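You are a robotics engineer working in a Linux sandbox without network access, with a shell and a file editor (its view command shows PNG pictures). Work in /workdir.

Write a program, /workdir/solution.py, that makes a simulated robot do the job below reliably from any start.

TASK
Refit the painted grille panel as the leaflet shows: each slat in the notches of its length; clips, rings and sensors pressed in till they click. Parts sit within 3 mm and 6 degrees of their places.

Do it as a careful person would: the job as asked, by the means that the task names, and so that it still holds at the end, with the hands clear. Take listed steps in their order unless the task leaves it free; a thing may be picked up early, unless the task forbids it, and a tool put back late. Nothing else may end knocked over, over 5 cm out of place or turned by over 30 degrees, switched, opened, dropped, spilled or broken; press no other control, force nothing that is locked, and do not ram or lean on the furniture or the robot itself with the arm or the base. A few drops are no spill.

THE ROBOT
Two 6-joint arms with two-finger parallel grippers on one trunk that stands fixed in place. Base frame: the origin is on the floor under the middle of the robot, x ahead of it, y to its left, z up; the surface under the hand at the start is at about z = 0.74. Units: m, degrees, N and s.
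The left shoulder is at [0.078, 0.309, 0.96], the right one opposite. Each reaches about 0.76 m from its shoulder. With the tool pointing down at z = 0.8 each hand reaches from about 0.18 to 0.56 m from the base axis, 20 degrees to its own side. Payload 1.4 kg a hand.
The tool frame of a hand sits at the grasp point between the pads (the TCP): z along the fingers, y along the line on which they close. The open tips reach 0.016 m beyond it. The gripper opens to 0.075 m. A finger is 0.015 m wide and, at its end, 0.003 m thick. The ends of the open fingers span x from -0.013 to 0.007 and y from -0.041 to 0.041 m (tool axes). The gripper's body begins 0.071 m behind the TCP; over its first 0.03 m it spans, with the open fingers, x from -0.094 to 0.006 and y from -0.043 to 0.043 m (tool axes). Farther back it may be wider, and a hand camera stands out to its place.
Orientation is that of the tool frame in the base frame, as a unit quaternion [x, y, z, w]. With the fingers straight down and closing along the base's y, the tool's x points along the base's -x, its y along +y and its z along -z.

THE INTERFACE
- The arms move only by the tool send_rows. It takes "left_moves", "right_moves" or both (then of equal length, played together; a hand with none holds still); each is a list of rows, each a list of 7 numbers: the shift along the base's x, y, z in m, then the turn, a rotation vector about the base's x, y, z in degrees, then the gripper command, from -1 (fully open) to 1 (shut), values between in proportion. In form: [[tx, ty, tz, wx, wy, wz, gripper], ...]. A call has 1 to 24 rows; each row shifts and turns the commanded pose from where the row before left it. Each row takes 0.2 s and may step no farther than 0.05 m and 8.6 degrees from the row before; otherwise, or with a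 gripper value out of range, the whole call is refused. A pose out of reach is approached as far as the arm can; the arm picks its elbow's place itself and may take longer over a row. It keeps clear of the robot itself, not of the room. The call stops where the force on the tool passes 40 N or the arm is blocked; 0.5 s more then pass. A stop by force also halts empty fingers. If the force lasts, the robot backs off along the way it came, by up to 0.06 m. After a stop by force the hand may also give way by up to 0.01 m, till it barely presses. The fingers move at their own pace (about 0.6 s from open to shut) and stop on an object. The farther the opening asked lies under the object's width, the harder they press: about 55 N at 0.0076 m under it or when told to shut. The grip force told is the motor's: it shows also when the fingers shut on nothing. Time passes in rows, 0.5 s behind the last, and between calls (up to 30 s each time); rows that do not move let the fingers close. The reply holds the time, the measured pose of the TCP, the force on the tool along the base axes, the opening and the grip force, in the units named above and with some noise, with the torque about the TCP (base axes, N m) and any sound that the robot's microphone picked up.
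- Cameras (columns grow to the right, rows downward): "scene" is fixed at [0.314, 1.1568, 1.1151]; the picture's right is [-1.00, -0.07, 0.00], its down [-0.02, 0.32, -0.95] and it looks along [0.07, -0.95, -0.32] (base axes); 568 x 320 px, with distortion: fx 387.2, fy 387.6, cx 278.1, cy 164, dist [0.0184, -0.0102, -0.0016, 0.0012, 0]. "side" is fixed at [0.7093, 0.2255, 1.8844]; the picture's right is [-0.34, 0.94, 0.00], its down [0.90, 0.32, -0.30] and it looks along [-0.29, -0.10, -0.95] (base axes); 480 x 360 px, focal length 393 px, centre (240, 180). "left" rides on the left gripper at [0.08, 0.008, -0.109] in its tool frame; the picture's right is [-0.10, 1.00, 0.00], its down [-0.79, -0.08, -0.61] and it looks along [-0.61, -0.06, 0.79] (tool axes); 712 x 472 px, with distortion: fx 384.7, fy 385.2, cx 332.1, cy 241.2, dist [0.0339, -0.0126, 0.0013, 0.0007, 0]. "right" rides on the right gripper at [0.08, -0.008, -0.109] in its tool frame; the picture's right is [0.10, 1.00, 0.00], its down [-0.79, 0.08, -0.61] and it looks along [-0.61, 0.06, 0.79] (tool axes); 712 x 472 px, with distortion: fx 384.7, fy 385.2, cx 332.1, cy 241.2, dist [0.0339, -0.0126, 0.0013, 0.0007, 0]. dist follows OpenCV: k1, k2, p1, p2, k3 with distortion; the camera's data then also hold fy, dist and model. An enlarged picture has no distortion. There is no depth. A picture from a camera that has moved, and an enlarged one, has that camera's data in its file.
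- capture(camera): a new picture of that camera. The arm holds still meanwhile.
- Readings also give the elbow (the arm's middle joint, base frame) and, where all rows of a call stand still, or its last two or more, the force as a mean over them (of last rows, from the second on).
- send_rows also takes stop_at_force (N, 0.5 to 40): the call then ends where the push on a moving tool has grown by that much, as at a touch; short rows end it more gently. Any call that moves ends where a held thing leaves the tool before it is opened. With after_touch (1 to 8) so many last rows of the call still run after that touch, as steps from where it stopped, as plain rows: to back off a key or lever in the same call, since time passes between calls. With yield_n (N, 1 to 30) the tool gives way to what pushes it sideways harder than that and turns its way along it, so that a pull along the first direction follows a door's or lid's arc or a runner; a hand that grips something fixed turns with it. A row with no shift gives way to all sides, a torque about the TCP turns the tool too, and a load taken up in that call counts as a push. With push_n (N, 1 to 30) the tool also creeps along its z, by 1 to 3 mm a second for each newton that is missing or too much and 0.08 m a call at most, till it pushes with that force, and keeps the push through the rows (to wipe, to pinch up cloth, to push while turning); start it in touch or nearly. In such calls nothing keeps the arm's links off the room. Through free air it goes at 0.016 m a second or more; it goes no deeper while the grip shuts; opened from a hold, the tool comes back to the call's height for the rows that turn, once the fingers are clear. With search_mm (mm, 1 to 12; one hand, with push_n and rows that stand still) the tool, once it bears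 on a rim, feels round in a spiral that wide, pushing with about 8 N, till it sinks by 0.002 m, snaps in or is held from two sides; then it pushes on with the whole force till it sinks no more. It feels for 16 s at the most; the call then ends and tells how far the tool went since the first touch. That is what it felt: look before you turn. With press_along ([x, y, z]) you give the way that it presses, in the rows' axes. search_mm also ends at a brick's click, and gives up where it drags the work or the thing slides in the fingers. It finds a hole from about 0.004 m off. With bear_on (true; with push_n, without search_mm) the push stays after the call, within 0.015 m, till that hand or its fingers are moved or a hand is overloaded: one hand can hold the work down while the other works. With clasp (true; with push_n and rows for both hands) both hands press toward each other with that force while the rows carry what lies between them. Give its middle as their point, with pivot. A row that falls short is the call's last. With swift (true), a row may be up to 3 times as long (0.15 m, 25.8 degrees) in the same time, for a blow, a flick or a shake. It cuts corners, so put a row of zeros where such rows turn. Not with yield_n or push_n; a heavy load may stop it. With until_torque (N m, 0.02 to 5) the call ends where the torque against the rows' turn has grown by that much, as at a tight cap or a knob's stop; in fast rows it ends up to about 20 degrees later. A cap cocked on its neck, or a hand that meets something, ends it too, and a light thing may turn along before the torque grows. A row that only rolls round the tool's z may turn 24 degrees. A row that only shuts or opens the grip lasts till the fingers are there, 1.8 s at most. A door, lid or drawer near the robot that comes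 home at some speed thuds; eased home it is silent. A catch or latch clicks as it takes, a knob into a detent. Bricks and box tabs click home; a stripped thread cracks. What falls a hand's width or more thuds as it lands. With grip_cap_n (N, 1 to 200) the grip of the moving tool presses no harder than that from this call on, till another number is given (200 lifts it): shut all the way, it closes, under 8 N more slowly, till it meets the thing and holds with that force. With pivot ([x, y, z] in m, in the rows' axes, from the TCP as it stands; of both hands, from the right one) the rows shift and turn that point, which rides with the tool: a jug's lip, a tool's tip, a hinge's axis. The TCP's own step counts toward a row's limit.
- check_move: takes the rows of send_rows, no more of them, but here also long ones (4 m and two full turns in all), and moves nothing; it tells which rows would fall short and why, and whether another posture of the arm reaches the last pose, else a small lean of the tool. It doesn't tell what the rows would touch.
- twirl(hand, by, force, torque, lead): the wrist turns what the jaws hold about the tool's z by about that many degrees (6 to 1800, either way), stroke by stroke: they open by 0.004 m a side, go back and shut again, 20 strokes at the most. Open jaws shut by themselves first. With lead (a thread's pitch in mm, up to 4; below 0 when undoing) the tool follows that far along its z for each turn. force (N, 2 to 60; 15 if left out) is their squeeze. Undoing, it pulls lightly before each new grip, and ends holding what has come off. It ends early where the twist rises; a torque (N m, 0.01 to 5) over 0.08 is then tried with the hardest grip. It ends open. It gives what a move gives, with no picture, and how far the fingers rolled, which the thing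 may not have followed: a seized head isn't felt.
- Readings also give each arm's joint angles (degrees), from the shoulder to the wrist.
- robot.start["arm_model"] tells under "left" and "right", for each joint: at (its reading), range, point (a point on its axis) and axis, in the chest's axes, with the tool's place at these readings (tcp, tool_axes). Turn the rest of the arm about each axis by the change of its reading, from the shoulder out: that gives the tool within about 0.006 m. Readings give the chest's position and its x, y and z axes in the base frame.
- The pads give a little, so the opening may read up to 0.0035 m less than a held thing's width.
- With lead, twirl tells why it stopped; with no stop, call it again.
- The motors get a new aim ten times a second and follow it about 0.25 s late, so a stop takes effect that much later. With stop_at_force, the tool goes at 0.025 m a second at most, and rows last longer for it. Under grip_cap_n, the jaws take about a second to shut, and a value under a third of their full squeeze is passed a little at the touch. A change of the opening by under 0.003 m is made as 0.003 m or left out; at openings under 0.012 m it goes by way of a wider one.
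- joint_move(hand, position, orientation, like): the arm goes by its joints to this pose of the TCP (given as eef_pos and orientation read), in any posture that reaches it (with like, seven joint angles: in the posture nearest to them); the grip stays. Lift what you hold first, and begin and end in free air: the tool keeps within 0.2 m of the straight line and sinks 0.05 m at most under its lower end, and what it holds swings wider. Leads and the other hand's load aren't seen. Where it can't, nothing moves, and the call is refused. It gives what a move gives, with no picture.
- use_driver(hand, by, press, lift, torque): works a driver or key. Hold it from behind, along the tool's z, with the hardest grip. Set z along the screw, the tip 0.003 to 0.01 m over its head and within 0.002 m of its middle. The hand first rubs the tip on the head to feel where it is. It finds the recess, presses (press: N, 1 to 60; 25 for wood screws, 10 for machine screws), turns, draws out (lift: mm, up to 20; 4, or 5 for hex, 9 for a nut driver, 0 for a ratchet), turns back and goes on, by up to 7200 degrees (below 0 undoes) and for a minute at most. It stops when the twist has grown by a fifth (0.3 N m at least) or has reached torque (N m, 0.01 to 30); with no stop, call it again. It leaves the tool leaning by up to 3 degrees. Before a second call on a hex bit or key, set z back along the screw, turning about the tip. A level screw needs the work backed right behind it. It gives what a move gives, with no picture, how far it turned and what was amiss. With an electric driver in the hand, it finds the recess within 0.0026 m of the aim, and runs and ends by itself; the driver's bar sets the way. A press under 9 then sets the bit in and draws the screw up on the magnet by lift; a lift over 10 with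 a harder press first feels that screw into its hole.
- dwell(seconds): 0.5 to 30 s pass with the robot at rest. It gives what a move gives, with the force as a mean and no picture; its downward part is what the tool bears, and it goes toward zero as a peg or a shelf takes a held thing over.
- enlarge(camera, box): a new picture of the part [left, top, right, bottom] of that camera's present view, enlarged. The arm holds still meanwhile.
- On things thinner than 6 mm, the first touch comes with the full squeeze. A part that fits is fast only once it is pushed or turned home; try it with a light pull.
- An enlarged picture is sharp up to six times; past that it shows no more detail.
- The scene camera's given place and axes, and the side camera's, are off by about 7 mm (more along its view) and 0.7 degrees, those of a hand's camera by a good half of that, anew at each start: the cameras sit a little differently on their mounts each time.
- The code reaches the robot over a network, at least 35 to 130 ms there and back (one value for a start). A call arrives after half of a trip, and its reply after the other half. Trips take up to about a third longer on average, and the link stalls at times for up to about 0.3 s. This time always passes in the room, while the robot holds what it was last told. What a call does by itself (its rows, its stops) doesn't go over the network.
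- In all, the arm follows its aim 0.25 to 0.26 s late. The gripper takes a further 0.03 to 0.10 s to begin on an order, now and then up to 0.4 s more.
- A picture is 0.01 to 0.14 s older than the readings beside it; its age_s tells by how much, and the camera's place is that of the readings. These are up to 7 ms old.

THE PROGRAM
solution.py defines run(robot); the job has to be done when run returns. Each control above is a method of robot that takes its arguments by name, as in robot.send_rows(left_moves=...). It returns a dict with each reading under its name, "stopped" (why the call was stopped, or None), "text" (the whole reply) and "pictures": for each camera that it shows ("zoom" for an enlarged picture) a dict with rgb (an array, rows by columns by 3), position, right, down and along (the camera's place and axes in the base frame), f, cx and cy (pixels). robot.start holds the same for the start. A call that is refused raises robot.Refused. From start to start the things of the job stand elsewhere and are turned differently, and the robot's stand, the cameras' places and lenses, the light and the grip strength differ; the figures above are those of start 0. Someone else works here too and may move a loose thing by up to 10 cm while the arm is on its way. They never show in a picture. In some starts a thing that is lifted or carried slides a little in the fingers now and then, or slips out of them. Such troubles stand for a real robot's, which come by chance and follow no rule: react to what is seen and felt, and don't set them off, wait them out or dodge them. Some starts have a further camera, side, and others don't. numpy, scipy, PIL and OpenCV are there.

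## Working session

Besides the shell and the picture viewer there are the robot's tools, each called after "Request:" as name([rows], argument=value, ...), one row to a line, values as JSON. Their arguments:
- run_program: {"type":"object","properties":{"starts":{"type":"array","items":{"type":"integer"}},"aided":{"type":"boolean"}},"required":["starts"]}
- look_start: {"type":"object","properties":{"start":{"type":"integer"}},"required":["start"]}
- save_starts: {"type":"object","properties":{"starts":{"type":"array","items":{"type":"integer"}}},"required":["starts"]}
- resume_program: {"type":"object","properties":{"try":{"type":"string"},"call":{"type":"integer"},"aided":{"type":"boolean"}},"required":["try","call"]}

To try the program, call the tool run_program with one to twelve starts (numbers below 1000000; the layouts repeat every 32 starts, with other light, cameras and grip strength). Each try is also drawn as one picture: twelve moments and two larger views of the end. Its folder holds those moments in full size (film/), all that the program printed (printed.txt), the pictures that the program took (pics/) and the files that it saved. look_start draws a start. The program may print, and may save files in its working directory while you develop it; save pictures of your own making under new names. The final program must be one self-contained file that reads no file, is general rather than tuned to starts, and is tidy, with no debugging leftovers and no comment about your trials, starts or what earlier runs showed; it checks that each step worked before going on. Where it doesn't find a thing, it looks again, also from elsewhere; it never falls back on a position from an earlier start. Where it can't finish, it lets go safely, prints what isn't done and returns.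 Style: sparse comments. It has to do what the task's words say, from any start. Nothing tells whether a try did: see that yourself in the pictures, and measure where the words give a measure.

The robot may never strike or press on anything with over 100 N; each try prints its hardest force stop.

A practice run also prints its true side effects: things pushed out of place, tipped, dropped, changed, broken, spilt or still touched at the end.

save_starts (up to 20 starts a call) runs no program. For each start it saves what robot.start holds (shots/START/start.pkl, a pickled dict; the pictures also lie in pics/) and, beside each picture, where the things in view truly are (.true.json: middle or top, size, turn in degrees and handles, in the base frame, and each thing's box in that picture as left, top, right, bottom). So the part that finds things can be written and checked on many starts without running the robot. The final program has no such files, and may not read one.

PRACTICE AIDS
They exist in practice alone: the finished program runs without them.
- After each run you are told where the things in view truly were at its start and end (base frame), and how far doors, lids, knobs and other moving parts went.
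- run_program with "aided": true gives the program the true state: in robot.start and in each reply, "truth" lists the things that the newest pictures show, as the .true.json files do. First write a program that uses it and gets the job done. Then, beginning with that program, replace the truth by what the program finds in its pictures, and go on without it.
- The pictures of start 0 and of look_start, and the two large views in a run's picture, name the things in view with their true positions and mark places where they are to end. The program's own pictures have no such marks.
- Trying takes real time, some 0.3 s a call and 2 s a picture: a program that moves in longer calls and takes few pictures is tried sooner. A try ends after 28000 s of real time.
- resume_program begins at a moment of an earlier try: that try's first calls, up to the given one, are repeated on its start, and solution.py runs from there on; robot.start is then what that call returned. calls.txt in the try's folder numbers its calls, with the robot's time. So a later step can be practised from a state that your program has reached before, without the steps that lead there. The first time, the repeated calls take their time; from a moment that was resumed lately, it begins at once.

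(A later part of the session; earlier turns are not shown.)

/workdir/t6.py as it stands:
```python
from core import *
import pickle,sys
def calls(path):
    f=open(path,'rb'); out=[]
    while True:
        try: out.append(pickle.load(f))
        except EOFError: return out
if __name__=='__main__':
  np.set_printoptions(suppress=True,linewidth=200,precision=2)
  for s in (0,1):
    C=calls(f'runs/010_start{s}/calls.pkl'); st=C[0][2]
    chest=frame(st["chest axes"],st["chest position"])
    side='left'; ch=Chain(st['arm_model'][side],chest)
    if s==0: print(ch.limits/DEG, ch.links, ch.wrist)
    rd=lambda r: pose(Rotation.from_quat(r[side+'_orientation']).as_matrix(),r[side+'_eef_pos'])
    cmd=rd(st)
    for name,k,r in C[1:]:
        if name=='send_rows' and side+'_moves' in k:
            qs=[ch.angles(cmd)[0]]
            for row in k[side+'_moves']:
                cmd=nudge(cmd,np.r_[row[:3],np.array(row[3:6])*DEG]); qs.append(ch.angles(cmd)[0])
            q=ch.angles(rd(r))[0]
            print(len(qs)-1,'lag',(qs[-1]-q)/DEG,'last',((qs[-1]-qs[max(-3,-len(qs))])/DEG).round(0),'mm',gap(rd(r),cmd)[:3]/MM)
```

```bash
cd /workdir && cat src/c_vision.py; cat src/harness.py 2>/dev/null || cat harness.py
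```

```text
# ---------------------------------------------------------------- pictures and model fitting

LINEAR = ((np.arange(256) / 255) ** 2.2).astype(np.float32)


def camera_pose(picture):
    return frame([picture["right"], picture["down"], picture["along"]], picture["position"])


@functools.lru_cache(4)
def linear_light(view):
    return cv2.GaussianBlur(LINEAR[view.rgb], (0, 0), 0.7)


@functools.lru_cache(3)
def edge_maps(view, spread):
    """How well each pixel lies on an edge: 16 maps by the way it brightens, then 8 by direction alone."""
    tone = cv2.GaussianBlur(view.rgb.astype(np.float32), (0, 0), 0.9)
    gx, gy = cv2.Sobel(tone, -1, 1, 0, scale=1 / 8), cv2.Sobel(tone, -1, 0, 1, scale=1 / 8)
    red = gx[..., 0] ** 2 + gy[..., 0] ** 2 > gx[..., 2] ** 2 + gy[..., 2] ** 2
    gx, gy = np.where(red, gx[..., 0], gx[..., 2]), np.where(red, gy[..., 0], gy[..., 2])
    size, angle = cv2.cartToPolar(gx, gy)
    size = np.maximum(size - 0.9 * cv2.blur(size, (7, 7)), 0) ** 2
    strength = (255 * size / (size + 1.5)).astype(np.uint8)
    way = (angle * (64 / np.pi) + 0.5).astype(np.uint8) & 127
    table = np.zeros(256, np.uint8)
    kernel = cv2.getStructuringElement(cv2.MORPH_ELLIPSE, (2 * spread + 1,) * 2)
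    maps = []
    for k in range(16):
        table[:128] = 255 * np.clip((32 - np.abs(wrap(np.arange(128) * 360 / 128 - 22.5 * k, 360))) / 16, 0, 1)
        agree = cv2.multiply(cv2.LUT(way, table), strength, scale=1 / 255)
        maps.append(cv2.blur(cv2.dilate(agree, kernel), (3, 3)))
    return np.array(maps + [np.maximum(maps[k], maps[k + 8]) for k in range(8)])


def map_index(normals, signs):
    way = np.round(np.arctan2(normals[..., 1], normals[..., 0]) * 8 / np.pi).astype(int)
    return np.where(signs == 0, 16 + way % 8, (way + 8 * (signs < 0)) % 16)


class View:
    """A picture, where it was taken from (T), and the shapes that ride with the camera."""

    def __init__(self, picture, T, riders=(), grey=150.0):
        self.rgb = np.ascontiguousarray(picture["rgb"], np.uint8)
        self.T = T
        self.riders = list(riders)
        self.f = np.array([picture["f"], picture.get("fy", picture["f"])], float)
        self.centre = np.array([picture["cx"], picture["cy"]], float) - 0.5
        self.dist = np.array(picture.get("dist", np.zeros(5)), float)
        self.size = np.array(self.rgb.shape[1::-1])
        self.open = None
        self.grey = grey
        self.located, self.source = False, None

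    @property
    def eye(self):
        return self.T[:3, 3]

    def project(self, points):
        local = (points - self.eye) @ self.T[:3, :3]
        depth = np.maximum(local[..., 2], 1e-3)
        x, y = local[..., 0] / depth, local[..., 1] / depth
        k1, k2, p1, p2, k3 = self.dist[:5]
        r = np.minimum(x * x + y * y, 2.0)
        gain = 1 + r * (k1 + r * (k2 + r * k3))
        return np.stack([x * gain + 2 * p1 * x * y + p2 * np.minimum(r + 2 * x * x, 6),
                         y * gain + p1 * np.minimum(r + 2 * y * y, 6) + 2 * p2 * x * y], -1) * self.f + self.centre

    def inside(self, uv, margin=4):
        return ((uv >= margin) & (uv <= self.size - 1 - margin)).all(-1)

    def hand(self):
        return [(shape, self.T @ T) for shape, T in self.riders]

    def sample(self, image, uv, *layer):
        uv = np.clip(uv + 0.5, 0, self.size - 1).astype(np.int32)
        return image[(*layer, uv[..., 1], uv[..., 0])]

    def sees(self, uv):
        """Whether these pixels are in the picture and not hidden by the hand."""
        if self.open is None:
            self.open = np.ones(self.rgb.shape[:2], np.uint8)
            for shape, T in self.hand():
                for corners in shape.corners:
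                    cv2.fillConvexPoly(self.open, cv2.convexHull(self.project(apply(T, corners)).astype(np.int32)), 0)
            self.open = cv2.erode(self.open, np.ones((9, 9), np.uint8))
        return self.inside(uv) & (self.sample(self.open, uv) > 0)

    def table_grey(self):
        """How bright the bare table is in this view, or None if little of it shows."""
        uv = self.project(np.c_[grid(span(0.22, 0.015), span(0.5, 0.015)), np.full(31 * 67, TABLE)])
        rgb = self.sample(self.rgb, uv[self.sees(uv)]).astype(float).reshape(-1, 3)
        level = rgb.max(1)[(np.ptp(rgb, axis=1) < 0.25 * rgb.max(1)) & (rgb.max(1) > 70)]
        return float(np.median(level)) if len(level) > 100 else None

    def darkness(self, rgb, light=1.0):
        return np.clip((0.66 - rgb.max(-1) / (light * self.grey)) / 0.22, 0, 1)

    def whiteness(self, rgb, light=1.0):
        return np.clip((rgb.mean(-1) / (light * self.grey) - 0.95) / 0.2, 0, 1)

    def edges_across(self, uv, normals, signs, reach):
        """Offsets and strengths of the three clearest edges along each normal."""
        steps = np.arange(-reach - 1, reach + 1.01, 0.5)
        line = uv[:, None] + steps[None, :, None] * normals[:, None]
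        profile = 0
        for aside in (-1.2, 0, 1.2):
            at = (line + aside * normals[:, None, ::-1] * (1, -1)).astype(np.float32)
            profile = profile + cv2.remap(linear_light(self), at[..., 0], at[..., 1], cv2.INTER_CUBIC, borderMode=cv2.BORDER_REPLICATE) / 3
        slope = profile[:, 2:] - profile[:, :-2]
        size = np.where(slope.sum(2) * signs[:, None] < 0, 0, np.sqrt((slope ** 2).sum(2)))
        a, b, c = size[:, :-2], size[:, 1:-1], size[:, 2:]
        offset = steps[2:-2] + 0.25 * (a - c) / np.minimum(a - 2 * b + c, -1e-9)
        strength = np.sqrt(((116 * slope[:, 1:-1] / (np.maximum(profile[:, 2:-2], 0) + 0.004) ** 0.55) ** 2).mean(2))
        strength = np.where((b > a) & (b >= c) & (strength > 1.5), strength, 0)
        best = np.argsort(-strength, 1)[:, :3]
        return np.clip(np.take_along_axis(offset, best, 1), -99, 99), np.take_along_axis(strength, best, 1)


def outline(view, shape, T, others=(), margin=1.2 * MM):
    """The edge points of a shape that the view should show: points, tangents, and which side is the brighter.
    The panel is the world's frame, so the other things move with it."""
    points, tangents = apply(T, shape.edges[:, :3]), shape.edges[:, 3:6] @ T[:3, :3].T
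    out, bulge = shape.edges[:, 6:9] @ T[:3, :3].T, shape.edges[:, 9]
    to_eye = view.eye - points
    square = to_eye - tangents * (to_eye * tangents).sum(1)[:, None]
    across = unit(np.cross(tangents, square))
    facing = (across * out).sum(1)
    k = np.minimum(np.abs(bulge) / np.maximum(np.linalg.norm(square, axis=1), 1e-6), 1)
    points = points + across * (bulge * np.where(facing < 0, -1, 1) * np.sqrt(1 - k * k))[:, None] + unit(square) * (np.abs(bulge) * k)[:, None]
    keep = view.inside(view.project(points)) & (np.linalg.norm(square, axis=1) > 0.2 * np.linalg.norm(to_eye, axis=1)) & (k < 0.9)
    keep &= (bulge == 0) | ~out.any(1) | (np.abs(facing) > 0.98)
    points, tangents, across = points[keep], tangents[keep], across[keep]
    if not len(points):
        return points, tangents, np.zeros(0)
    if shape is PANEL:
        others = [(other, T @ place) for other, place in others]
    scene = Scene([(shape, T)] + list(others) + view.hand())
    distance = np.linalg.norm(points - view.eye, axis=1)
    depth = scene.cast(view.eye, unit(points - view.eye), np.where(scene.owners == 0, -0.3 * MM, margin))[0]
    seen = depth > distance - 3 * margin
    aside = across * np.maximum(0.8 * MM, 1.3 * distance / view.f[0])[:, None]
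    dark = (scene.cast(view.eye, unit(np.vstack([points + aside, points - aside]) - view.eye))[1] == DARK).reshape(2, -1)
    seen &= ~dark.all(0)
    return points[seen], tangents[seen], (dark[1].astype(float) - dark[0])[seen]


def image_edges(view, points, tangents):
    uv = view.project(points)
    along = unit(view.project(points + 1e-4 * tangents) - uv)
    return uv, along[:, ::-1] * (-1, 1)


def sensitivity(view, points, normals, pivot):
    """Pixels along each normal for a step of the shape about pivot."""
    local = (points - view.eye) @ view.T[:3, :3]
    g = np.c_[normals, -(normals * local[:, :2]).sum(1) / local[:, 2]] * view.f[0] / local[:, 2:] @ view.T[:3, :3].T
    return np.c_[g, np.cross(points - pivot, g)]


def moved(T, step, pivot):
    return nudge(shift(*pivot), step) @ shift(*-pivot) @ T


class Fit:
    """A fitted pose, the share of its edges that were found, and its covariance about the pivot."""

    def __init__(self, T, score=0.0, count=0, cov=None):
        self.T, self.score, self.count = T, score, count
        self.cov = np.eye(6) if cov is None else cov


def grid(*axes):
    return np.stack(np.meshgrid(*axes, indexing="ij"), -1).reshape(-1, len(axes))


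def span(reach, step):
    return np.arange(-round(reach / step), round(reach / step) + 1) * step


def edge_scores(view, shape, T, poses, others=(), spread=2):
    """For many poses near T, how well the shape's edges lie on those of the picture."""
    points, tangents, signs = outline(view, shape, T, others)
    if len(points) < 8:
        return np.zeros(len(poses))
    some = np.unique(np.linspace(0, len(points) - 1, 80).astype(int))
    index = map_index(image_edges(view, points[some], tangents[some])[1], signs[some])
    points, maps = apply(inv(T), points[some]), edge_maps(view, spread)
    return np.concatenate([view.sample(maps, view.project(apply(batch, points)), index).mean(1) for batch in batches(poses)]) / 255


def batches(items, size=2000):
    return [items[k:k + size] for k in range(0, len(items), size)]


def nudged(T, steps, pivot):
    """T for each of many steps about pivot."""
    moves = shift(*(steps[:, :3] + pivot).T)
    moves[:, :3, :3] = Rotation.from_rotvec(steps[:, 3:]).as_matrix()
    return moves @ shift(*-pivot) @ T


def refine(views, shape, T, sigma, pivot=None, others=(), rounds=((5, 2.0), (3, 1.0), (3, 0.6)), anchor=None):
    """Pulls the shape's edges onto the pictures'. sigma (6 values or a covariance) holds it near anchor."""
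    anchor = T if anchor is None else anchor
    pivot = apply(anchor, shape.middle) if pivot is None else pivot
    held = np.linalg.inv(np.diag(np.square(sigma)) if np.ndim(sigma) == 1 else sigma)
    local = apply(inv(anchor), pivot)
    for reach, width in rounds:
        centre = apply(T, local)
        rows = []
        for view in views:
            points, tangents, signs = outline(view, shape, T, others)
            if len(points):
                zoom = np.sqrt(max(view.f[0] / 400, 1))
                uv, normals = image_edges(view, points, tangents)
                offsets, strengths = view.edges_across(uv, normals, signs, int(np.ceil(reach * zoom)))
                rows.append((sensitivity(view, points, normals, centre) / zoom, offsets / zoom, strengths))
        if sum(len(row[0]) for row in rows) < 8:
            return Fit(T)
        J, offsets, strengths = (np.vstack(column) for column in zip(*rows))
        merit = strengths ** 2 / (strengths ** 2 + 9) * (strengths / (strengths.max(1, keepdims=True) + 1e-6)) ** 0.3
        away = gap(anchor @ shift(*local), T @ shift(*local))
        step, each = np.zeros(6), np.arange(len(J))
        for _ in range(7):
            match = merit / (1 + ((offsets - (J @ step)[:, None]) / (1.5 * width)) ** 2) ** 2
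            pick = match.argmax(1)
            weight = match[each, pick] / width ** 2
            known = J.T @ (J * weight[:, None]) + held
            step = np.linalg.solve(known, J.T @ (weight * offsets[each, pick]) - held @ away)
        T = moved(T, step, centre)
    close = np.abs(offsets - (J @ step)[:, None]) < 1.0
    return Fit(T, float((close * merit).max(1).mean()), len(J), np.linalg.inv(known))


SCATTER = np.random.default_rng(0).normal(size=(4000, 6))


def pin_down(views, shape, T, cov, pivot, others=(), enough=0.85, anchor=None, guesses=None):
    """Like refine, but from further guesses as long as the fit is poor."""
    anchor = T if anchor is None else anchor
    rounds = ((8, 4), (5, 2), (3, 1), (3, 0.6))
    best = refine(views, shape, T, cov, pivot, others, rounds, anchor)
    if best.score < enough and best.count:
        poses = nudged(T, SCATTER @ np.linalg.cholesky(cov if guesses is None else guesses).T, pivot)
        for k in np.argsort(-sum(edge_scores(view, shape, T, poses, others, 3) for view in views))[:5]:
            fit = refine(views, shape, poses[k], cov, pivot, others, rounds, anchor)
            best = fit if fit.score > best.score and fit.count > 0.6 * best.count else best
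            if best.score >= enough:
                break
    return best


def scatter(T, sigma):
    """The covariance, in the world's axes, of errors whose sizes are given along and about the axes of T."""
    spread = np.kron(np.eye(2), T[:3, :3]) * sigma
    return spread @ spread.T


def likeness(view, shape, T, others=()):
    """How well the picture is dark, white or neither where the shape says so, and the share of it that is in sight."""
    low, high = shape.hull.min(0) - 4 * MM, shape.hull.max(0) + 4 * MM
    points = apply(T, low + (high - low) * np.random.default_rng(0).random((500, 3)))
    uv, rays = view.project(points), unit(points - view.eye)
    scene = Scene([(shape, T)] + list(others) + view.hand())
    blur = max(0.6 * MM, 1.2 * norm(T[:3, 3] - view.eye) / view.f[0])
    _, tone, owner = scene.cast(view.eye, rays, np.where(scene.owners == 0, -blur, blur))
    _, outer_tone, outer_owner = scene.cast(view.eye, rays, blur)
    whole = Scene([(shape, T)]).cast(view.eye, rays, -blur)[2] == 0
    shown = view.inside(uv, 1)
    rgb = view.sample(view.rgb, uv).astype(float)
    sure, beside = shown & (owner == 0) & (tone == outer_tone), shown & (outer_owner < 0)
    light = np.clip(np.percentile(rgb[beside].max(1), 40) / view.grey, 0.4, 1) if beside.sum() > 5 else 0.8
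    dark = view.darkness(rgb, light)
    grey = np.ptp(rgb, axis=1) < 0.3 * rgb.max(1) + 12
    result = 1.0
    for where, match, enough in ((sure & (tone == DARK), view.darkness(rgb) * grey, 0.8), (sure & (tone == WHITE), view.whiteness(rgb, light), 0.6),
                                 (sure & (tone == CHROME), (1 - dark) * grey, 0.6), (beside, 1 - dark, 0.7)):
        if where.sum() > 5:
            result *= min(match[where].mean() / enough, 1)
    return result, (shown & (owner == 0)).sum() / max(whole.sum(), 1)


# ---------------------------------------------------------------- dev harness
import pickle as _pickle, time as _time, traceback as _tb, os as _os
_LOG = None
_REC = None


def note(*a):
    if _LOG is not None:
        with np.printoptions(suppress=True, linewidth=200):
            __import__("builtins").print("[%d %.0fs]" % (_REC.n, _REC.t), *a, file=_LOG, flush=True)


def keep(name, thing):
    if _LOG is not None:
        _pickle.dump(thing, open(name + ".pkl", "wb"))


class Recorder:
    def __init__(self, robot, n=0, first=None):
        self.robot, self.start, self.Refused, self.n, self.t = robot, first or robot.start, robot.Refused, n, 0
        self.file = open("calls.pkl", "wb")
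        self.truth = {}
        self.last = robot.start
        _pickle.dump(("start", {}, self.start), self.file)

    def __getattr__(self, name):
        def call(**k):
            r = getattr(self.robot, name)(**k)
            self.n += 1
            self.t = r.get("time", self.t)
            self.last = r
            s = dict(r)
            s["pictures"] = {c: {a: b for a, b in p.items() if a != "rgb"} for c, p in r.get("pictures", {}).items()}
            _pickle.dump((name, k, s), self.file)
            self.file.flush()
            return r
        return call


def begin(robot, n=0, first=None):
    global _LOG, _REC
    _LOG = open("log.txt", "w")
    _REC = Recorder(robot, n, first)
    return _REC


UNITS = np.array([MM] * 3 + [DEG] * 3)


def attitude(T):
    return round(np.degrees(np.arcsin(np.clip(-T[2, 0], -1, 1)))), round(np.degrees(np.arcsin(T[2, 1]))), round(heading(-T[:3, 0]) / DEG)


def pack(view):
    return dict(rgb=view.rgb, f=view.f[0], fy=view.f[1], cx=view.centre[0] + .5, cy=view.centre[1] + .5, dist=view.dist, T=view.T, rider=view.riders[0][1],
                width=2 * np.abs(view.riders[0][0].corners[0][:, 1]).min(), grey=view.grey, located=view.located)


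def unpack(p):
    view = View(p, p["T"], [(hand_shape(p.get("width", 0.0)), p["rider"])], p.get("grey", 150.0))
    view.located = p.get("located", False)
    return view


def state_of(b):
    return dict(cal={k: getattr(b.calibration, k) for k in ("mounts", "views", "values", "spread")},
                parts=[(p.kind.name, p.T, p.score, p.seat, p.astray) for p in b.parts], parked=b.parked, leaflet=b.leaflet, greys=b.greys,
                blocks=[shape.corners[0] / MM for shape, _ in b.blocks], n=_REC.n, extra={k: getattr(b, k) for k in ("table",) if hasattr(b, k)},
                arms=[dict(opening=a.opening, error=a.error, hold=a.hold, origin=a.origin, read=a.read, width=a.width, load=None if a.load is None else b.parts.index(a.load)) for a in b.arms])


def save_state(b):
    keep("state%d" % _REC.n, state_of(b))


def restore(b, state):
    for k, v in state["cal"].items():
        setattr(b.calibration, k, v)
    kinds = {k.name: k for k in KINDS}
    for name, T, score, seat, *more in state["parts"]:
        b.parts.append(Part(kinds[name], T, score, *more))
        b.parts[-1].seat = seat
    for corners in state["blocks"]:
        s = Shape()
        s.solid(corners)
        b.blocks.append((s.done(), np.eye(4)))
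    b.parked, b.leaflet, b.greys, b.surveyed = state["parked"], state["leaflet"], state["greys"], True
    b.__dict__.update(state["extra"])
    if state["n"] < 130 and not any(p.seat is not None for p in b.parts):
        b.table = ConvexHull(np.vstack([p.corners[:, :2] for p in b.parts if p.score > 0.7] + [PANEL.hull[:, :2]])).equations
    for a, d in zip(b.arms, state["arms"]):
        a.opening, a.error, a.hold, a.load = d["opening"], d["error"], d["hold"], None if d["load"] is None else b.parts[d["load"]]
        if "read" in d:
            a.origin, a.read, a.width = d["origin"], d["read"], d["width"]
            a.q = a.chain.angles(a.read)[0]
    return b


def first_of(folder):
    return _pickle.load(open(folder + "/calls.pkl", "rb"))[2]


def offline(folder, state):
    from types import SimpleNamespace
    if not isinstance(state, dict):
        state = _pickle.load(open(f"{folder}/state{state}.pkl", "rb"))
    b = Job(SimpleNamespace(start=first_of(folder), Refused=KeyError))
    return restore(b, state)


def load_state(cls, robot, folder, n):
    state = _pickle.load(open(f"{folder}/state{n}.pkl", "rb"))
    first = first_of(folder)
    robot = begin(robot, state["n"], first)
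    b = cls(robot)
    restore(b, state)
    b.arms[0].take(robot.dwell(seconds=0.5))
    b.arms[1].take(robot.last)
    return b


def tell(b, part):
    truth = _REC.last.get("truth")
    if truth:
        things = truth["things"] if isinstance(truth, dict) else truth
        here = apply(b.calibration.panel(), part.middle)
        same = [t for t in things if t["name"] == part.kind.name]
        if same:
            t = min(same, key=lambda t: norm(np.array(t["centre"]) - here))
            axis = (b.calibration.panel() @ part.T)[:3]
            note("    truth-est", ((np.array(t["centre"]) - here) / MM).round(1), "z", t["centre"][2], "tilt", t["tilt"], "est", round(angle_between(axis[:, 2], UP) / DEG, 1),
                 "yaw", "" if part.kind.round else round(wrap(t["yaw"] - heading(axis[:, 0]) / DEG + 90 * (part.kind is TRIM), 180), 1))
```

```bash
cd /workdir && cat src/b_shapes.py; cat exp/job.py; cat build.py; cat lg.sh; cat ed.py
```

```text
# ---------------------------------------------------------------- shapes (given in mm)

PLAIN, DARK, WHITE, CHROME = range(4)
FACES = 20


def facets(corners):
    planes = ConvexHull(corners).equations
    planes = planes[np.unique(planes.round(5) + 0.0, axis=0, return_index=True)[1]]
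    return planes[np.arange(FACES) % len(planes)]


class Shape:
    """Convex solids with a tone each, and points along the edges that a camera may see."""

    def __init__(self):
        self.edges, self.corners, self.tones = [], [], []

    def solid(self, corners, tone=PLAIN):
        self.corners.append(np.array(corners, float) * MM)
        self.tones.append(tone)

    def prism(self, outline, low, high, tone=PLAIN):
        self.solid([(x, y, z) for x, y in outline for z in (low, high)], tone)

    def line(self, a, b, step, out=(0, 0, 0), bulge=0.0, margin=1.0):
        """With a bulge, this is the axis of a rounded edge, of which only the outline shows."""
        a, b = np.array(a, float), np.array(b, float)
        length = norm(b - a)
        count = max(int(round((length - 2 * margin) / step)), 1)
        for s in margin + (np.arange(count) + 0.5) * (length - 2 * margin) / count:
            self.edges.append(np.r_[(a + (b - a) * s / length) * MM, unit(b - a), out, bulge * MM])

    def circle(self, r, z, count, at=(0, 0), span=(0, 2 * np.pi)):
        for a in span[0] + (np.arange(count) + 0.5) * (span[1] - span[0]) / count:
            c, s = np.cos(a), np.sin(a)
            self.edges.append(np.r_[np.array([at[0] + r * c, at[1] + r * s, z]) * MM, -s, c, 0, 0, 0, 0, 0])

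    def drum(self, r0, z0, r1, z1, tone, at=(0, 0)):
        a = np.arange(16) * np.pi / 8
        self.solid([(at[0] + r * np.cos(b), at[1] + r * np.sin(b), z) for r, z in ((r0, z0), (r1, z1)) for b in a], tone)

    def flanks(self, r, z0, z1, step, at=(0, 0)):
        for side in (1, -1):
            self.line((*at, z0), (*at, z1), step, bulge=side * r, margin=0.5)

    def bar(self, x, y, z, tone, step, rounding=0.0, skip=()):
        self.solid(list(itertools.product(x, y, z)), tone)
        inner = np.array([x, y, z], float) + [rounding, -rounding]
        for axis in range(3):
            u, v = [k for k in range(3) if k != axis]
            for i, j in itertools.product((0, 1), (0, 1)):
                out = np.zeros(3)
                out[[u, v]] = 2 * i - 1, 2 * j - 1
                if any(out @ face > 0 for face in skip):
                    continue
                a = np.zeros(3)
                a[[u, v]] = inner[u, i], inner[v, j]
                b = a.copy()
                a[axis], b[axis] = inner[axis]
                self.line(a, b, step if norm(b - a) > 30 else 1.8, out, rounding, margin=0.5)

    def done(self):
        self.edges = np.array(self.edges).reshape(-1, 10)
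        self.tones = np.array(self.tones)
        self.planes = np.array([facets(c) for c in self.corners])
        self.middles = np.array([c.mean(0) for c in self.corners])
        self.radii = np.array([np.linalg.norm(c - c.mean(0), axis=1).max() for c in self.corners])
        self.hull = np.vstack(self.corners)
        self.hull = self.hull[ConvexHull(self.hull).vertices]
        self.middle = (self.hull.min(0) + self.hull.max(0)) / 2
        self.radius = np.linalg.norm(self.hull - self.middle, axis=1).max()
        self.points = np.vstack([self.hull, self.edges[self.edges[:, 9] < 2.5 * MM, :3][::3]])
        return self


# The world's frame is the panel's: origin in the middle of its top face, x away from the robot, y to the left.
TABLE = -30 * MM
TALLEST = TABLE + 34 * MM
NOTCH_X = (-39, -13, 13, 39)
NOTCH_DEPTH = 10
BOSSES = [(x, side * (110 + x / 4)) for side in (1, -1) for x in (-57, 57)]
BOSS_HEIGHT = 6
FOG_HOLES = [(22, 181), (22, -181)]
SENSOR_HOLES = [(-44, 166), (-44, -166)]


def panel_shape():
    s = Shape()
    for side in (1, -1):
        def at(x, y, z=0):
            return x, side * (y + x / 4), z

        for z, step in ((0, 6), (-22, 18)):
            s.line((75, 0, z), (75, side * 203, z), step)
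            s.line((-75, 0, z), (-75, side * 181, z), step)
            s.line((58, side * 220, z), (-14, side * 220, z), step * 0.6)
            s.line((-28, side * 215.64, z), (-65, side * 195.45, z), step * 0.6)
        for x in (53, -53):
            s.line((x, 0, 0), at(x, 98), 6)
        walls = [-53] + [x + d for x in NOTCH_X for d in (-5.8, 5.8)] + [53]
        for a, b in zip(walls[::2], walls[1::2]):
            s.line(at(a, 98), at(b, 98), 3.5, margin=1.5)
            s.prism([at(x, y)[:2] for x in (a, b) for y in (98, 113)], -22, 0)
        for x in NOTCH_X:
            end = side * (110.8 + x / 4)
            s.line((x - 5.8, end, 0), (x + 5.8, end, 0), 3, margin=1.5)
            for wall in (x - 5.8, x + 5.8):
                s.line(at(wall, 98), (wall, end, 0), 3, margin=1.5)
        s.prism([at(x, y)[:2] for x in (-53, 53) for y in (98, 113)], -22, -NOTCH_DEPTH - 0.5, DARK)
        s.prism([at(-75, 112)[:2], at(75, 112)[:2], (75, side * 220), (-20, side * 220), (-75, side * 190)], -22, 0)
        s.prism([(side * x, y * (113 + side * x / 4)) for x in (53, 75) for y in (1, -1)], -22, 0)
    s.prism([(x, y * (98 + x / 4)) for x in (53, -53) for y in (1, -1)], -22, -19.5, DARK)
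    s.prism([(x, y) for x in (91, -91) for y in (236, -236)], -30, -22)
    for x, y in ((80, 60), (80, -60), (-80, 60), (-80, -60), (0, 225), (0, -225)):
        dx, dy = (5, 12) if x else (12, 5)
        s.prism([(x + i * dx, y + j * dy) for i in (1, -1) for j in (1, -1)], -22, -12)
    for xy in BOSSES:
        s.drum(5.8, 0, 5.8, BOSS_HEIGHT, DARK, xy)
        s.circle(5.8, 0, 10, xy)
        s.circle(5.6, BOSS_HEIGHT - 0.2, 10, xy)
    for xy in FOG_HOLES:
        s.circle(21.3, 0, 32, xy)
    for xy in SENSOR_HOLES:
        s.circle(8, 0, 16, xy)
    return s.done()


def slat_shape(half):
    s = Shape()
    cap = half - 16
    s.bar((-cap, cap), (-5, 5), (0, 18), DARK, 14, 0.8, skip=[UP])
    s.bar((-cap, cap), (-4.8, 4.8), (18, 22), CHROME, 14, 1.3, skip=[-UP])
    for side in (1, -1):
        s.bar(sorted((side * (cap - 2), side * half)), (-5, 5), (0, 10), DARK, 14, 0.8, skip=[(-side, 0, 0)])
        s.line((-cap, 5 * side, 18.4), (cap, 5 * side, 18.4), 14)
        s.line((side * cap, -5, 18.4), (side * cap, 5, 18.4), 1.6)
    return s.done()


def trim_shape():
    s = Shape()
    s.prism([(x * a, y * b) for x in (1, -1) for y in (1, -1) for a, b in ((71, 7.4), (67.4, 11))], 0, 6, CHROME)
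    for side in (1, -1):
        for z in (0, 6):
            s.line((-65, side * 11, z), (65, side * 11, z), 6)
            s.line((side * 71, -5, z), (side * 71, 5, z), 3)
            s.circle(6.6, z, 16, (side * 58.75, 0))
    for k, (x, y) in enumerate(((1, 1), (-1, 1), (-1, -1), (1, -1))):
        s.circle(6, 6, 2, (x * 65, y * 5), (k * np.pi / 2, (k + 1) * np.pi / 2))
    s.bar((-40, 40), (-8.75, 8.75), (6, 16), CHROME, 8, 2.0, skip=[-UP])
    return s.done()


def turned_shape(profile, tones, rims, flanks):
    """A body of revolution from (radius, height) pairs."""
    s = Shape()
    for (low, high), tone in zip(profile, tones):
        s.drum(*low, *high, tone)
    for r, z in rims:
        s.circle(r, z, int(np.clip(3 * r, 8, 36)))
    for r, low, high in flanks:
        s.flanks(r, low, high, 1.4 if r < 12 else 2.5)
    return s.done()


def clip_shape():
    return turned_shape([((1.8, 0), (3, 3)), ((3, 3), (3, 14)), ((9.5, 14), (9.5, 23.6)), ((9.5, 23.6), (7.7, 25))], [DARK] * 4,
                        [(1.8, 0), (3, 3), (9.5, 14), (9.5, 23.6), (7.7, 25)], [(3, 3, 14), (9.5, 14, 23.6)])


def fog_shape():
    return turned_shape([((19, 0), (20.4, 1.6)), ((20.4, 1.6), (20.4, 16)), ((24, 16), (24, 24.6)), ((24, 24.6), (22.4, 26.1)),
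                         ((18.5, 26.1), (13, 31)), ((13, 31), (4, 34))], [DARK] * 4 + [CHROME] * 2,
                        [(19, 0), (20.4, 1.6), (24, 16), (24, 24.6), (22.4, 26.1), (18.5, 26.1)], [(20.4, 1.6, 16), (24, 16, 24.6)])


def sensor_shape():
    return turned_shape([((7, 0), (7.5, 1)), ((7.5, 1), (7.5, 16)), ((11, 16), (11, 25)), ((11, 25), (9.7, 26))], [DARK] * 2 + [WHITE] * 2,
                        [(7, 0), (7.5, 1), (11, 16), (11, 25)], [(7.5, 1, 16), (11, 16, 25)])


def ring_shape():
    s = Shape()
    for k in range(12):
        for section in (((25.7, 0), (29, 0), (29, 10), (25.7, 10)), ((20.5, 10), (29, 10), (29, 11), (27.3, 14), (20.5, 14))):
            s.solid([(r * np.cos(a), r * np.sin(a), z) for r, z in section for a in (k * np.pi / 6, (k + 1) * np.pi / 6)], CHROME)
    for r, z in ((29, 0), (29, 10.6), (27.3, 14), (19.8, 14), (19.8, 10), (24.8, 0)):
        s.circle(r, z, 36)
    s.flanks(29, 0, 10.6, 2.5)
    return s.done()


def box_shape(x, y, z):
    s = Shape()
    s.solid(list(itertools.product(x, y, z)))
    return s.done()


def leaflet_shape():
    s = Shape()
    lean = np.array([np.sin(35 * DEG), 0, np.cos(35 * DEG)])
    corners = [up * lean + (0, y, 2) for up, y in ((0, -212), (0, 212), (298, 212), (298, -212))]
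    s.solid(corners + [(x, y, 0) for x in (0, 171) for y in (-215, 215)])
    for k in range(4):
        s.line(corners[k - 1], corners[k], 14)
    return s.done()


def stand_shape():
    """The beam that carries the arms, and their upper links, in the base frame."""
    s = Shape()
    s.prism([(x, y) for x in (-120, 163) for y in (-435, 435)], 800, 863, DARK)
    for y in (-300, 300):
        s.drum(80, 863, 80, 1100, DARK, (60, y))
    return s.done()


# A finger in its tool frame, from the tip up: z, x of its back edge, thickness. Its front edge is at x = 6.3.
FINGER = ((16, -7.3, 2.9), (-11.9, -30, 7.7), (-34.7, -52, 17.2), (-48, -76, 28), (-52, -94, 30), (-71, -94, 30))


def hand_shape(width):
    s = Shape()
    for side in (1, -1):
        def at(x, y, z):
            return x, side * (y + width / MM / 2), z

        for pair in zip(FINGER, FINGER[1:]):
            s.solid([at(x, y, min(z, 15.3)) for z, back, thick in pair for x in (6.3, back) for y in (0, thick)], DARK)
        s.line(at(6.3, 2.86, 15.3), at(6.3, 7.65, -11.9), 2.5, margin=3)
        s.line(at(6.3, 7.65, -11.9), at(6.3, 14.3, -27.9), 2.5, margin=2)
        for y in (1.0, 1.45, 1.9):
            s.line(at(6.3, y - 0.2, 15.3), at(6.3, y + 0.2, 15.3), 1, margin=0)
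        s.line(at(4.5, 0, 15.3), at(-7.3, 0, 15.3), 2.2, margin=1.5)
        s.line(at(-7.3, 0, 15.3), at(-35.6, 0.92, -19.7), 3, margin=4)
    s.prism([(x, y) for x in (-94, 9) for y in (-47, 47)], -88, -59, DARK)
    return s.done()


def hand_points(width, eye):
    """Points all over the hand, its wrist and its camera; the last column is 1 for those that keep a wider berth."""
    levels, backs, thicks = np.array(FINGER)[::-1].T
    points = []
    for z in (16, 12, 8, 3, -3, -11, -22, -34, -43, -52):
        back, thick = np.interp(z, levels, backs), np.interp(z, levels, thicks)
        for x in np.linspace(back, 6.3, int((6.3 - back) / (6 if z > 0 else 14)) + 2):
            points += [(x, side * (y + width / MM / 2), z, z < -20) for side in (1, -1) for y in (0, thick)]
    points += [(x, y, -59, 1) for x in np.linspace(-94, 9, 7) for y in np.linspace(-47, 47, 7)]
    points += [(x, y, -88, 1) for x in (-94, -44, 9) for y in (-47, 0, 47)]
    points += [(36 * np.cos(a) - 44, 36 * np.sin(a), z, 1) for a in np.arange(8) * np.pi / 4 for z in (-115, -150, -190)]
    x, y, z = eye / MM + (7.5, 0, -9.5)
    points += [(x + a, y + b, z + c, 1) for a, c in ((16, -2), (2, 16), (-16, 2), (-2, -16)) for b in (12, 0, -12)]
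    points += [(a, y, z + 4, 1) for a in (10, 25, 40, 55)]
    return np.array(points, float) * (MM, MM, MM, 1)


class Scene:
    """Placed shapes, for rays and distances."""

    def __init__(self, placed):
        planes = []
        for shape, T in placed:
            normals = shape.planes[..., :3] @ T[:3, :3].T
            planes.append(np.dstack([normals, shape.planes[..., 3] - normals @ T[:3, 3]]))
        self.planes = np.concatenate(planes)
        self.middles = np.vstack([apply(T, shape.middles) for shape, T in placed])
        self.radii = np.concatenate([shape.radii for shape, _ in placed])
        self.tones = np.concatenate([shape.tones for shape, _ in placed])
        self.owners = np.concatenate([np.full(len(shape.radii), k) for k, (shape, _) in enumerate(placed)])

    def cast(self, eye, rays, grow=0.0):
        """Depth, tone and owner of what each unit ray meets first. A solid round the eye doesn't count."""
        grow = np.broadcast_to(grow, self.radii.shape)
        offset = self.middles - eye
        along = rays @ offset.T
        ray, solid = np.nonzero((offset ** 2).sum(1) - along ** 2 < (self.radii + 2 * np.abs(grow)) ** 2)
        room = grow[:, None] - self.planes[..., :3] @ eye - self.planes[..., 3]
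        slope = np.einsum("pfk,pk->pf", self.planes[solid, :, :3], rays[ray])
        t = room[solid] / np.where(np.abs(slope) < 1e-12, 1e-12, slope)
        enter = np.where(slope < 0, t, -1).max(1)
        hit = (enter < np.where(slope >= 0, t, 9).min(1)) & (enter > 0.03)
        depths = np.full(along.shape, np.inf)
        depths[ray[hit], solid[hit]] = enter[hit]
        first = depths.argmin(1)
        depth = depths.min(1)
        met = np.isfinite(depth)
        return depth, np.where(met, self.tones[first], PLAIN), np.where(met, self.owners[first], -1)


class Kind:
    """A kind of part. It is taken across width, about the height girth, with the pads above floor, at one of slides along its x.
    It meets the rim of its seat at entry over the seated height, and goes in slanted by so many degrees.
    Lengths are in mm. The first of its rests is the usual one."""

    def __init__(self, name, shape, seats, rests, width, girth, floor, entry, slides=(0,), slant=0, clicks=False):
        self.name, self.shape, self.seats, self.slant, self.clicks = name, shape, seats, slant, clicks
        self.width, self.girth, self.floor, self.entry, self.slides = (np.array(length) * MM for length in (width, girth, floor, entry, slides))
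        self.round = len(slides) == 1
        self.ends = shape.middle + np.outer((0.5, -0.5), np.ptp(shape.hull, axis=0) * np.eye(3)[2 if self.round else 0])
        self.rests = [self.grounded(T) for T in rests]

    def grounded(self, T):
        """T shifted so that the part stands on the origin."""
        middle = apply(T, self.shape.middle)
        return shift(-middle[0], -middle[1], -apply(T, self.shape.hull)[:, 2].min()) @ T

    def apart(self, A, B):
        """How far the ends of a part at A are from those of one at B, whichever way round."""
        here, there = apply(A, self.ends), apply(B, self.ends)
        return min(np.linalg.norm(here - ends, axis=1).max() for ends in (there, there[::-1]))


def seat(x, y, z, angle=0.0):
    return shift(x * MM, y * MM, z * MM) @ spin(angle)


PANEL, LEAFLET, STAND = panel_shape(), leaflet_shape(), stand_shape()
UPRIGHT, UPSIDE_DOWN, ON_SIDE, LYING, PROPPED = np.eye(4), turn(0, np.pi), turn(0, np.pi / 2), turn(1, np.pi / 2), turn(1, 77 * DEG)
SLATS = [Kind(name + " slat", slat_shape(110 + x / 4), [seat(x, 0, -NOTCH_DEPTH, np.pi / 2)], [UPRIGHT, ON_SIDE],
              width=10, girth=11, floor=7, entry=NOTCH_DEPTH, slides=np.array([48, 60, 72]) + x / 4, slant=4.5)
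         for name, x in zip(("shortest", "short", "long", "longest"), NOTCH_X)]
TRIM = Kind("side trim", trim_shape(), [seat(0, 110 * side, 0, side * np.arctan(0.25)) for side in (1, -1)],
            [UPRIGHT, UPSIDE_DOWN], width=17.5, girth=8, floor=8.5, entry=BOSS_HEIGHT, slides=(27, 14, 0), slant=9)
CLIP = Kind("push clip", clip_shape(), [seat(x, y, -6.5) for x, y in BOSSES], [LYING, UPSIDE_DOWN],
            width=19, girth=19, floor=13.8, entry=12.5, clicks=True)
FOG = Kind("fog light", fog_shape(), [seat(x, y, -16) for x, y in FOG_HOLES], [UPRIGHT, PROPPED, UPSIDE_DOWN],
           width=48, girth=21, floor=17.5, entry=16)
RING = Kind("fog light ring", ring_shape(), [seat(x, y, 0) for x, y in FOG_HOLES], [UPRIGHT, UPSIDE_DOWN],
            width=58, girth=6.5, floor=2.5, entry=10, clicks=True)
SENSOR = Kind("parking sensor", sensor_shape(), [seat(x, y, -16) for x, y in SENSOR_HOLES], [UPRIGHT, PROPPED, UPSIDE_DOWN],
              width=22, girth=21, floor=17.5, entry=16, clicks=True)
FAMILIES = [SLATS, [TRIM], [CLIP], [FOG], [RING], [SENSOR]]
KINDS = [kind for family in FAMILIES for kind in family]


class Part:
    """A part is astray when it lies on anything but the bare table."""

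    def __init__(self, kind, T, score=1.0, astray=False):
        self.kind, self.T, self.score, self.astray = kind, T, score, astray
        self.sight, self.edges = 0.0, 0.0
        self.seat = None

    @property
    def shape(self):
        return self.kind.shape

    @property
    def middle(self):
        return apply(self.T, self.shape.middle)

    @property
    def corners(self):
        return apply(self.T, self.shape.hull)
START = int(_os.getcwd().split("start")[-1]) if "start" in _os.getcwd() else 0


class Dropper(Job):
    """Dev only: lets parts fall on their way, to practise finding them again."""
    rng = np.random.default_rng(START)
    drops = {}

    def present(self, arm, place, posed, dip=0):
        part = arm.load
        family = part.kind.width
        far = norm(part.T[:3, 3] - place[:3, 3]) > 0.06
        if far and self.drops.get(family, 0) < 1 and self.rng.random() < 1.2 / self.lacking([f for f in FAMILIES if part.kind in f][0]) and any(place is s for s in part.kind.seats):
            self.drops[family] = self.drops.get(family, 0) + 1
            cost, poses = puttings(arm, part.kind, raised(place, 2.5 * MM), inv(arm.hold)[None], self.relief(part), span(dip, 3))
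            steps = arm.steps(route(arm, posed(poses[0] @ arm.hold) @ inv(arm.hold), self.outline_of(arm), self.relief(part)))
            k = int(self.rng.uniform(0.25, 1.0) * len(steps))
            rows = [[*map(float, s[:3]), *map(float, s[3:] / DEG), 1.0 if i < k - 1 else 1 - 2 * min(part.kind.width + 0.008, OPEN) / OPEN] for i, s in enumerate(steps[:k + 1])]
            for batch in batches(rows, 24):
                arm.take(self.robot.send_rows(**{arm.side + "_moves": batch}))
            part.T, arm.load, arm.error = arm.tool @ arm.hold, None, np.zeros(6)
            arm.grip(part.kind.width + 0.008)
            note("DROPPED", part.kind.name, k, len(steps), (part.middle / MM).round())
            raise Gone(part, "was dropped on purpose")
        return super().present(arm, place, posed, dip)


def run(robot):
    import resource
    robot = begin(robot)
    job = (Dropper if START >= 3200 else Job)(robot)
    try:
        job.survey()
        save_state(job)
        for family in FAMILIES:
            try:
                job.fit_family(family)
            except Trouble as trouble:
                note("FAILED", trouble)
                print("FAILED", trouble)
                job.leave()
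    except Exception:
        note(_tb.format_exc())
        print("EXC")
    job.leave()
    note("cpu", _time.process_time(), "rss", resource.getrusage(resource.RUSAGE_SELF).ru_maxrss // 1024)
"""build.py [exp.py | final]: core.py for offline use; solution.py = core + harness + experiment, or the final program."""
import glob,sys,re
src=''.join(open(f).read() for f in sorted(glob.glob('/workdir/src/[a-z]_*.py')))
dev=src+open('/workdir/harness.py').read()
open('/workdir/core.py','w').write(dev)
if 'final' in sys.argv:
    out=''.join(l for l in src.splitlines(True) if not re.match(r'\s*(note|keep)\(',l) and not l.rstrip().endswith('# dev'))
    compile(out,'solution.py','exec')
    open('/workdir/solution.py','w').write(out)
elif len(sys.argv)>1:
    open('/workdir/solution.py','w').write(dev+'\n\n'+open(sys.argv[1]).read())
#!/bin/bash
# lg.sh run from to [pattern to drop]
awk -v a=$2 -v b=$3 '{ if (match($0,/^\[[0-9]+/)) n=substr($0,2,RLENGTH-1)+0; if (n>=a && n<=b) print }' runs/$1/log.txt | grep -v -E "${4:-travel|locate|paint}" | sed -E 's/np.float64//g; s/array//g; s/ +/ /g; s/\[ /[/g; s/ \]/]/g; s/\. /.0 /g' | cut -c1-${W:-200}
def sub(f,a,b,n=1):
    f='/workdir/'+(f if '.' in f else 'src/'+f+'.py')
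    s=open(f).read(); assert a in s,(f,a); open(f,'w').write(s.replace(a,b) if n==0 else s.replace(a,b,n))
def func(f,name,new):
    """Replace a function or method by name."""
    import re
    f='/workdir/'+(f if '.' in f else 'src/'+f+'.py')
    s=open(f).read(); m=re.search(r'^( *)def '+name+r'\(',s,re.M); assert m,(f,name)
    ind=len(m[1]); e=re.search(r'\n+(?= {0,%d}[^ \n])'%ind,s[m.end():])
    end=m.end()+e.start() if e else len(s.rstrip('\n'))
    open(f,'w').write(s[:m.start()]+new.strip('\n')+s[end:])
```

```bash
cd /workdir && python3 build.py && ls runs/019_start103/*.pkl | grep -E "search|survey" ; cat replay.py | head -60; cat bench.py | head -80; cat bb.sh
```

```text
runs/019_start103/search191.pkl
runs/019_start103/search208.pkl
runs/019_start103/search244.pkl
runs/019_start103/search278.pkl
runs/019_start103/search286.pkl
runs/019_start103/search347.pkl
runs/019_start103/search385.pkl
runs/019_start103/search421.pkl
runs/019_start103/search457.pkl
runs/019_start103/search490.pkl
runs/019_start103/search720.pkl
runs/019_start103/search780.pkl
runs/019_start103/search93.pkl
runs/019_start103/survey52.pkl
"""replay.py run: plays the run's own solution.py against its recorded replies, to get its log back."""
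import sys,os,pickle,glob,cv2,numpy as np
folder=os.path.abspath('runs/'+sys.argv[1]); f=open(folder+'/calls.pkl','rb'); C=[]
while True:
    try: C.append(pickle.load(f))
    except EOFError: break
PICS=sorted((f for f in glob.glob(folder+'/pics/*.png') if '/000_' not in f),key=lambda f:int(os.path.basename(f).split('_')[0]))
assert len(PICS)==sum(c[0]=='capture' for c in C),len(PICS)
class Robot:
    class Refused(Exception): pass
    start=C[0][2]; n=0
    def __getattr__(self,name):
        def call(**k):
            self.n+=1; nm,kk,r=C[self.n]; assert nm==name,(self.n,nm,name)
            for c,p in r['pictures'].items():
                if name=='capture': p['rgb']=cv2.imread(PICS.pop(0))[:,:,::-1].copy()
            return r
        return call
d='/workdir/tmp/re_'+sys.argv[1]; os.makedirs(d,exist_ok=True); os.chdir(d)
src=open(folder+'/solution.py').read().replace('print("[%d %.0fs]"','__import__("builtins").print("[%d %.0fs]"').replace('_pickle.dump(thing, open(name + ".pkl", "wb"))','pass')
g={'__name__':'sol'}; exec(compile(src,'sol','exec'),g)
try: g['run'](Robot())
finally: os.system(f'cp log.txt {folder}/log.txt')
# offline benchmark of the search after drops
from t6 import *
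import glob,re,os,time,core
np.set_printoptions(suppress=True,linewidth=220,precision=1)
K={k.name:k for k in KINDS}
def things(t): return t['things'] if isinstance(t,dict) else t
def cases(runs):
    seen=[]
    for run in runs:
        for f in sorted(glob.glob(f'runs/{run}/search*.pkl'),key=lambda f:int(re.findall(r'\d+',f)[-1])):
            d=pickle.load(open(f,'rb')); kind=K[d['lost'][0]]; T=things(d['truth'] or [])
            if not T: continue
            from t5 import align
            P=nudge(np.eye(4),d['state']['cal']['values'][:6]*(1,1,1,0,0,1)); P[2,3]=0.77
            tr=[(x['name'],apply(inv(P),x['centre'])) for x in T]; tr+=tr[:1]*16
            P=P@inv(align([Part(K[p[0]],p[1],p[2]) for p in d['state']['parts']],tr))
            own=[(apply(inv(P),x['centre']),x['tilt'],x['yaw']) for x in T if x['name']==kind.name]
            taken=[apply(p[1],K[p[0]].shape.middle) for p in d['state']['parts'] if p[0]==kind.name and (p[3] is not None or not p[4] and p[2]>0.7)]
            own=[o for o in own if all(norm((o[0]-t)[:2])>0.02 for t in taken)]
            if not own: continue
            o=min(own,key=lambda o:norm((o[0]-d['lost'][1][:3,3])[:2]))
            if norm((o[0]-d['lost'][1][:3,3])[:2])>0.18: continue
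            n=sum(r==run and norm(c-o[0])<0.004 for r,c in seen); seen.append((run,o[0]))
            if n<2: yield f,o
def load(f):
    d=pickle.load(open(f,'rb')); b=offline(os.path.dirname(f),d['state'])
    return b,[unpack(p) for p in d['views']],Part(K[d['lost'][0]],d['lost'][1])
if __name__=='__main__':
    if sys.argv[1].isdigit() and '_' not in sys.argv[1]: C=pickle.load(open('tmp/cases.pkl','rb')); only=list(map(int,sys.argv[1:]))
    else: C=list(cases(sys.argv[1:])); pickle.dump(C,open('tmp/cases.pkl','wb')); only=range(len(C))
    for k,(f,o) in [(k,C[k]) for k in only][int(os.environ.get('A',0))::int(os.environ.get('S',1))]:
        b,views,lost=load(f); t=time.time(); around=lost.middle; family=[x for x in FAMILIES if lost.kind in x][0]
        old=[(q.kind.width,q.middle) for q in b.loose(KINDS) if q.score>0.66 and not q.astray]
        kind=next(k for k in [lost.kind]+family if b.open_seats(k))
        new=b.shown(views,family,kind,around); found=[p for p in distinct(new+[q for q in b.loose(KINDS) if not q.astray and q.score>0.55]) if p in new]
        found=[p for p in found if all(w!=p.kind.width or norm((p.middle-q)[:2])>0.012 for w,q in old)]
        extra=[f'{p.kind.name[-6:]}{p.score:.2f}' for p in found if p.kind not in family and p.score>0.55]
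        found=[p for p in found if p.kind in family]
        print(k,f[9:-4].replace('start','').replace('search',''),lost.kind.name[-12:],(o[0]/MM).round().astype(int).tolist(),f't{o[1]}',''.join('L' if v.located else '-' for v in views),f'{time.time()-t:.0f}s',
          ' '.join(('*' if norm(p.middle-o[0])<0.010 else '')+f"{'A' if p.astray else 'T'}{p.score:.2f}/d{norm(p.middle-o[0])/MM:.0f}/t{angle_between(p.T[:3,2],UP)/DEG:.0f}" for p in found[:3]),extra or '',flush=True)
#!/bin/bash
A=0 S=2 timeout 560 python3 bench.py "$@" > tmp/b0.txt 2>&1 &
A=1 S=2 timeout 560 python3 bench.py "$@" > tmp/b1.txt 2>&1; wait; sort -n tmp/b0.txt tmp/b1.txt
```

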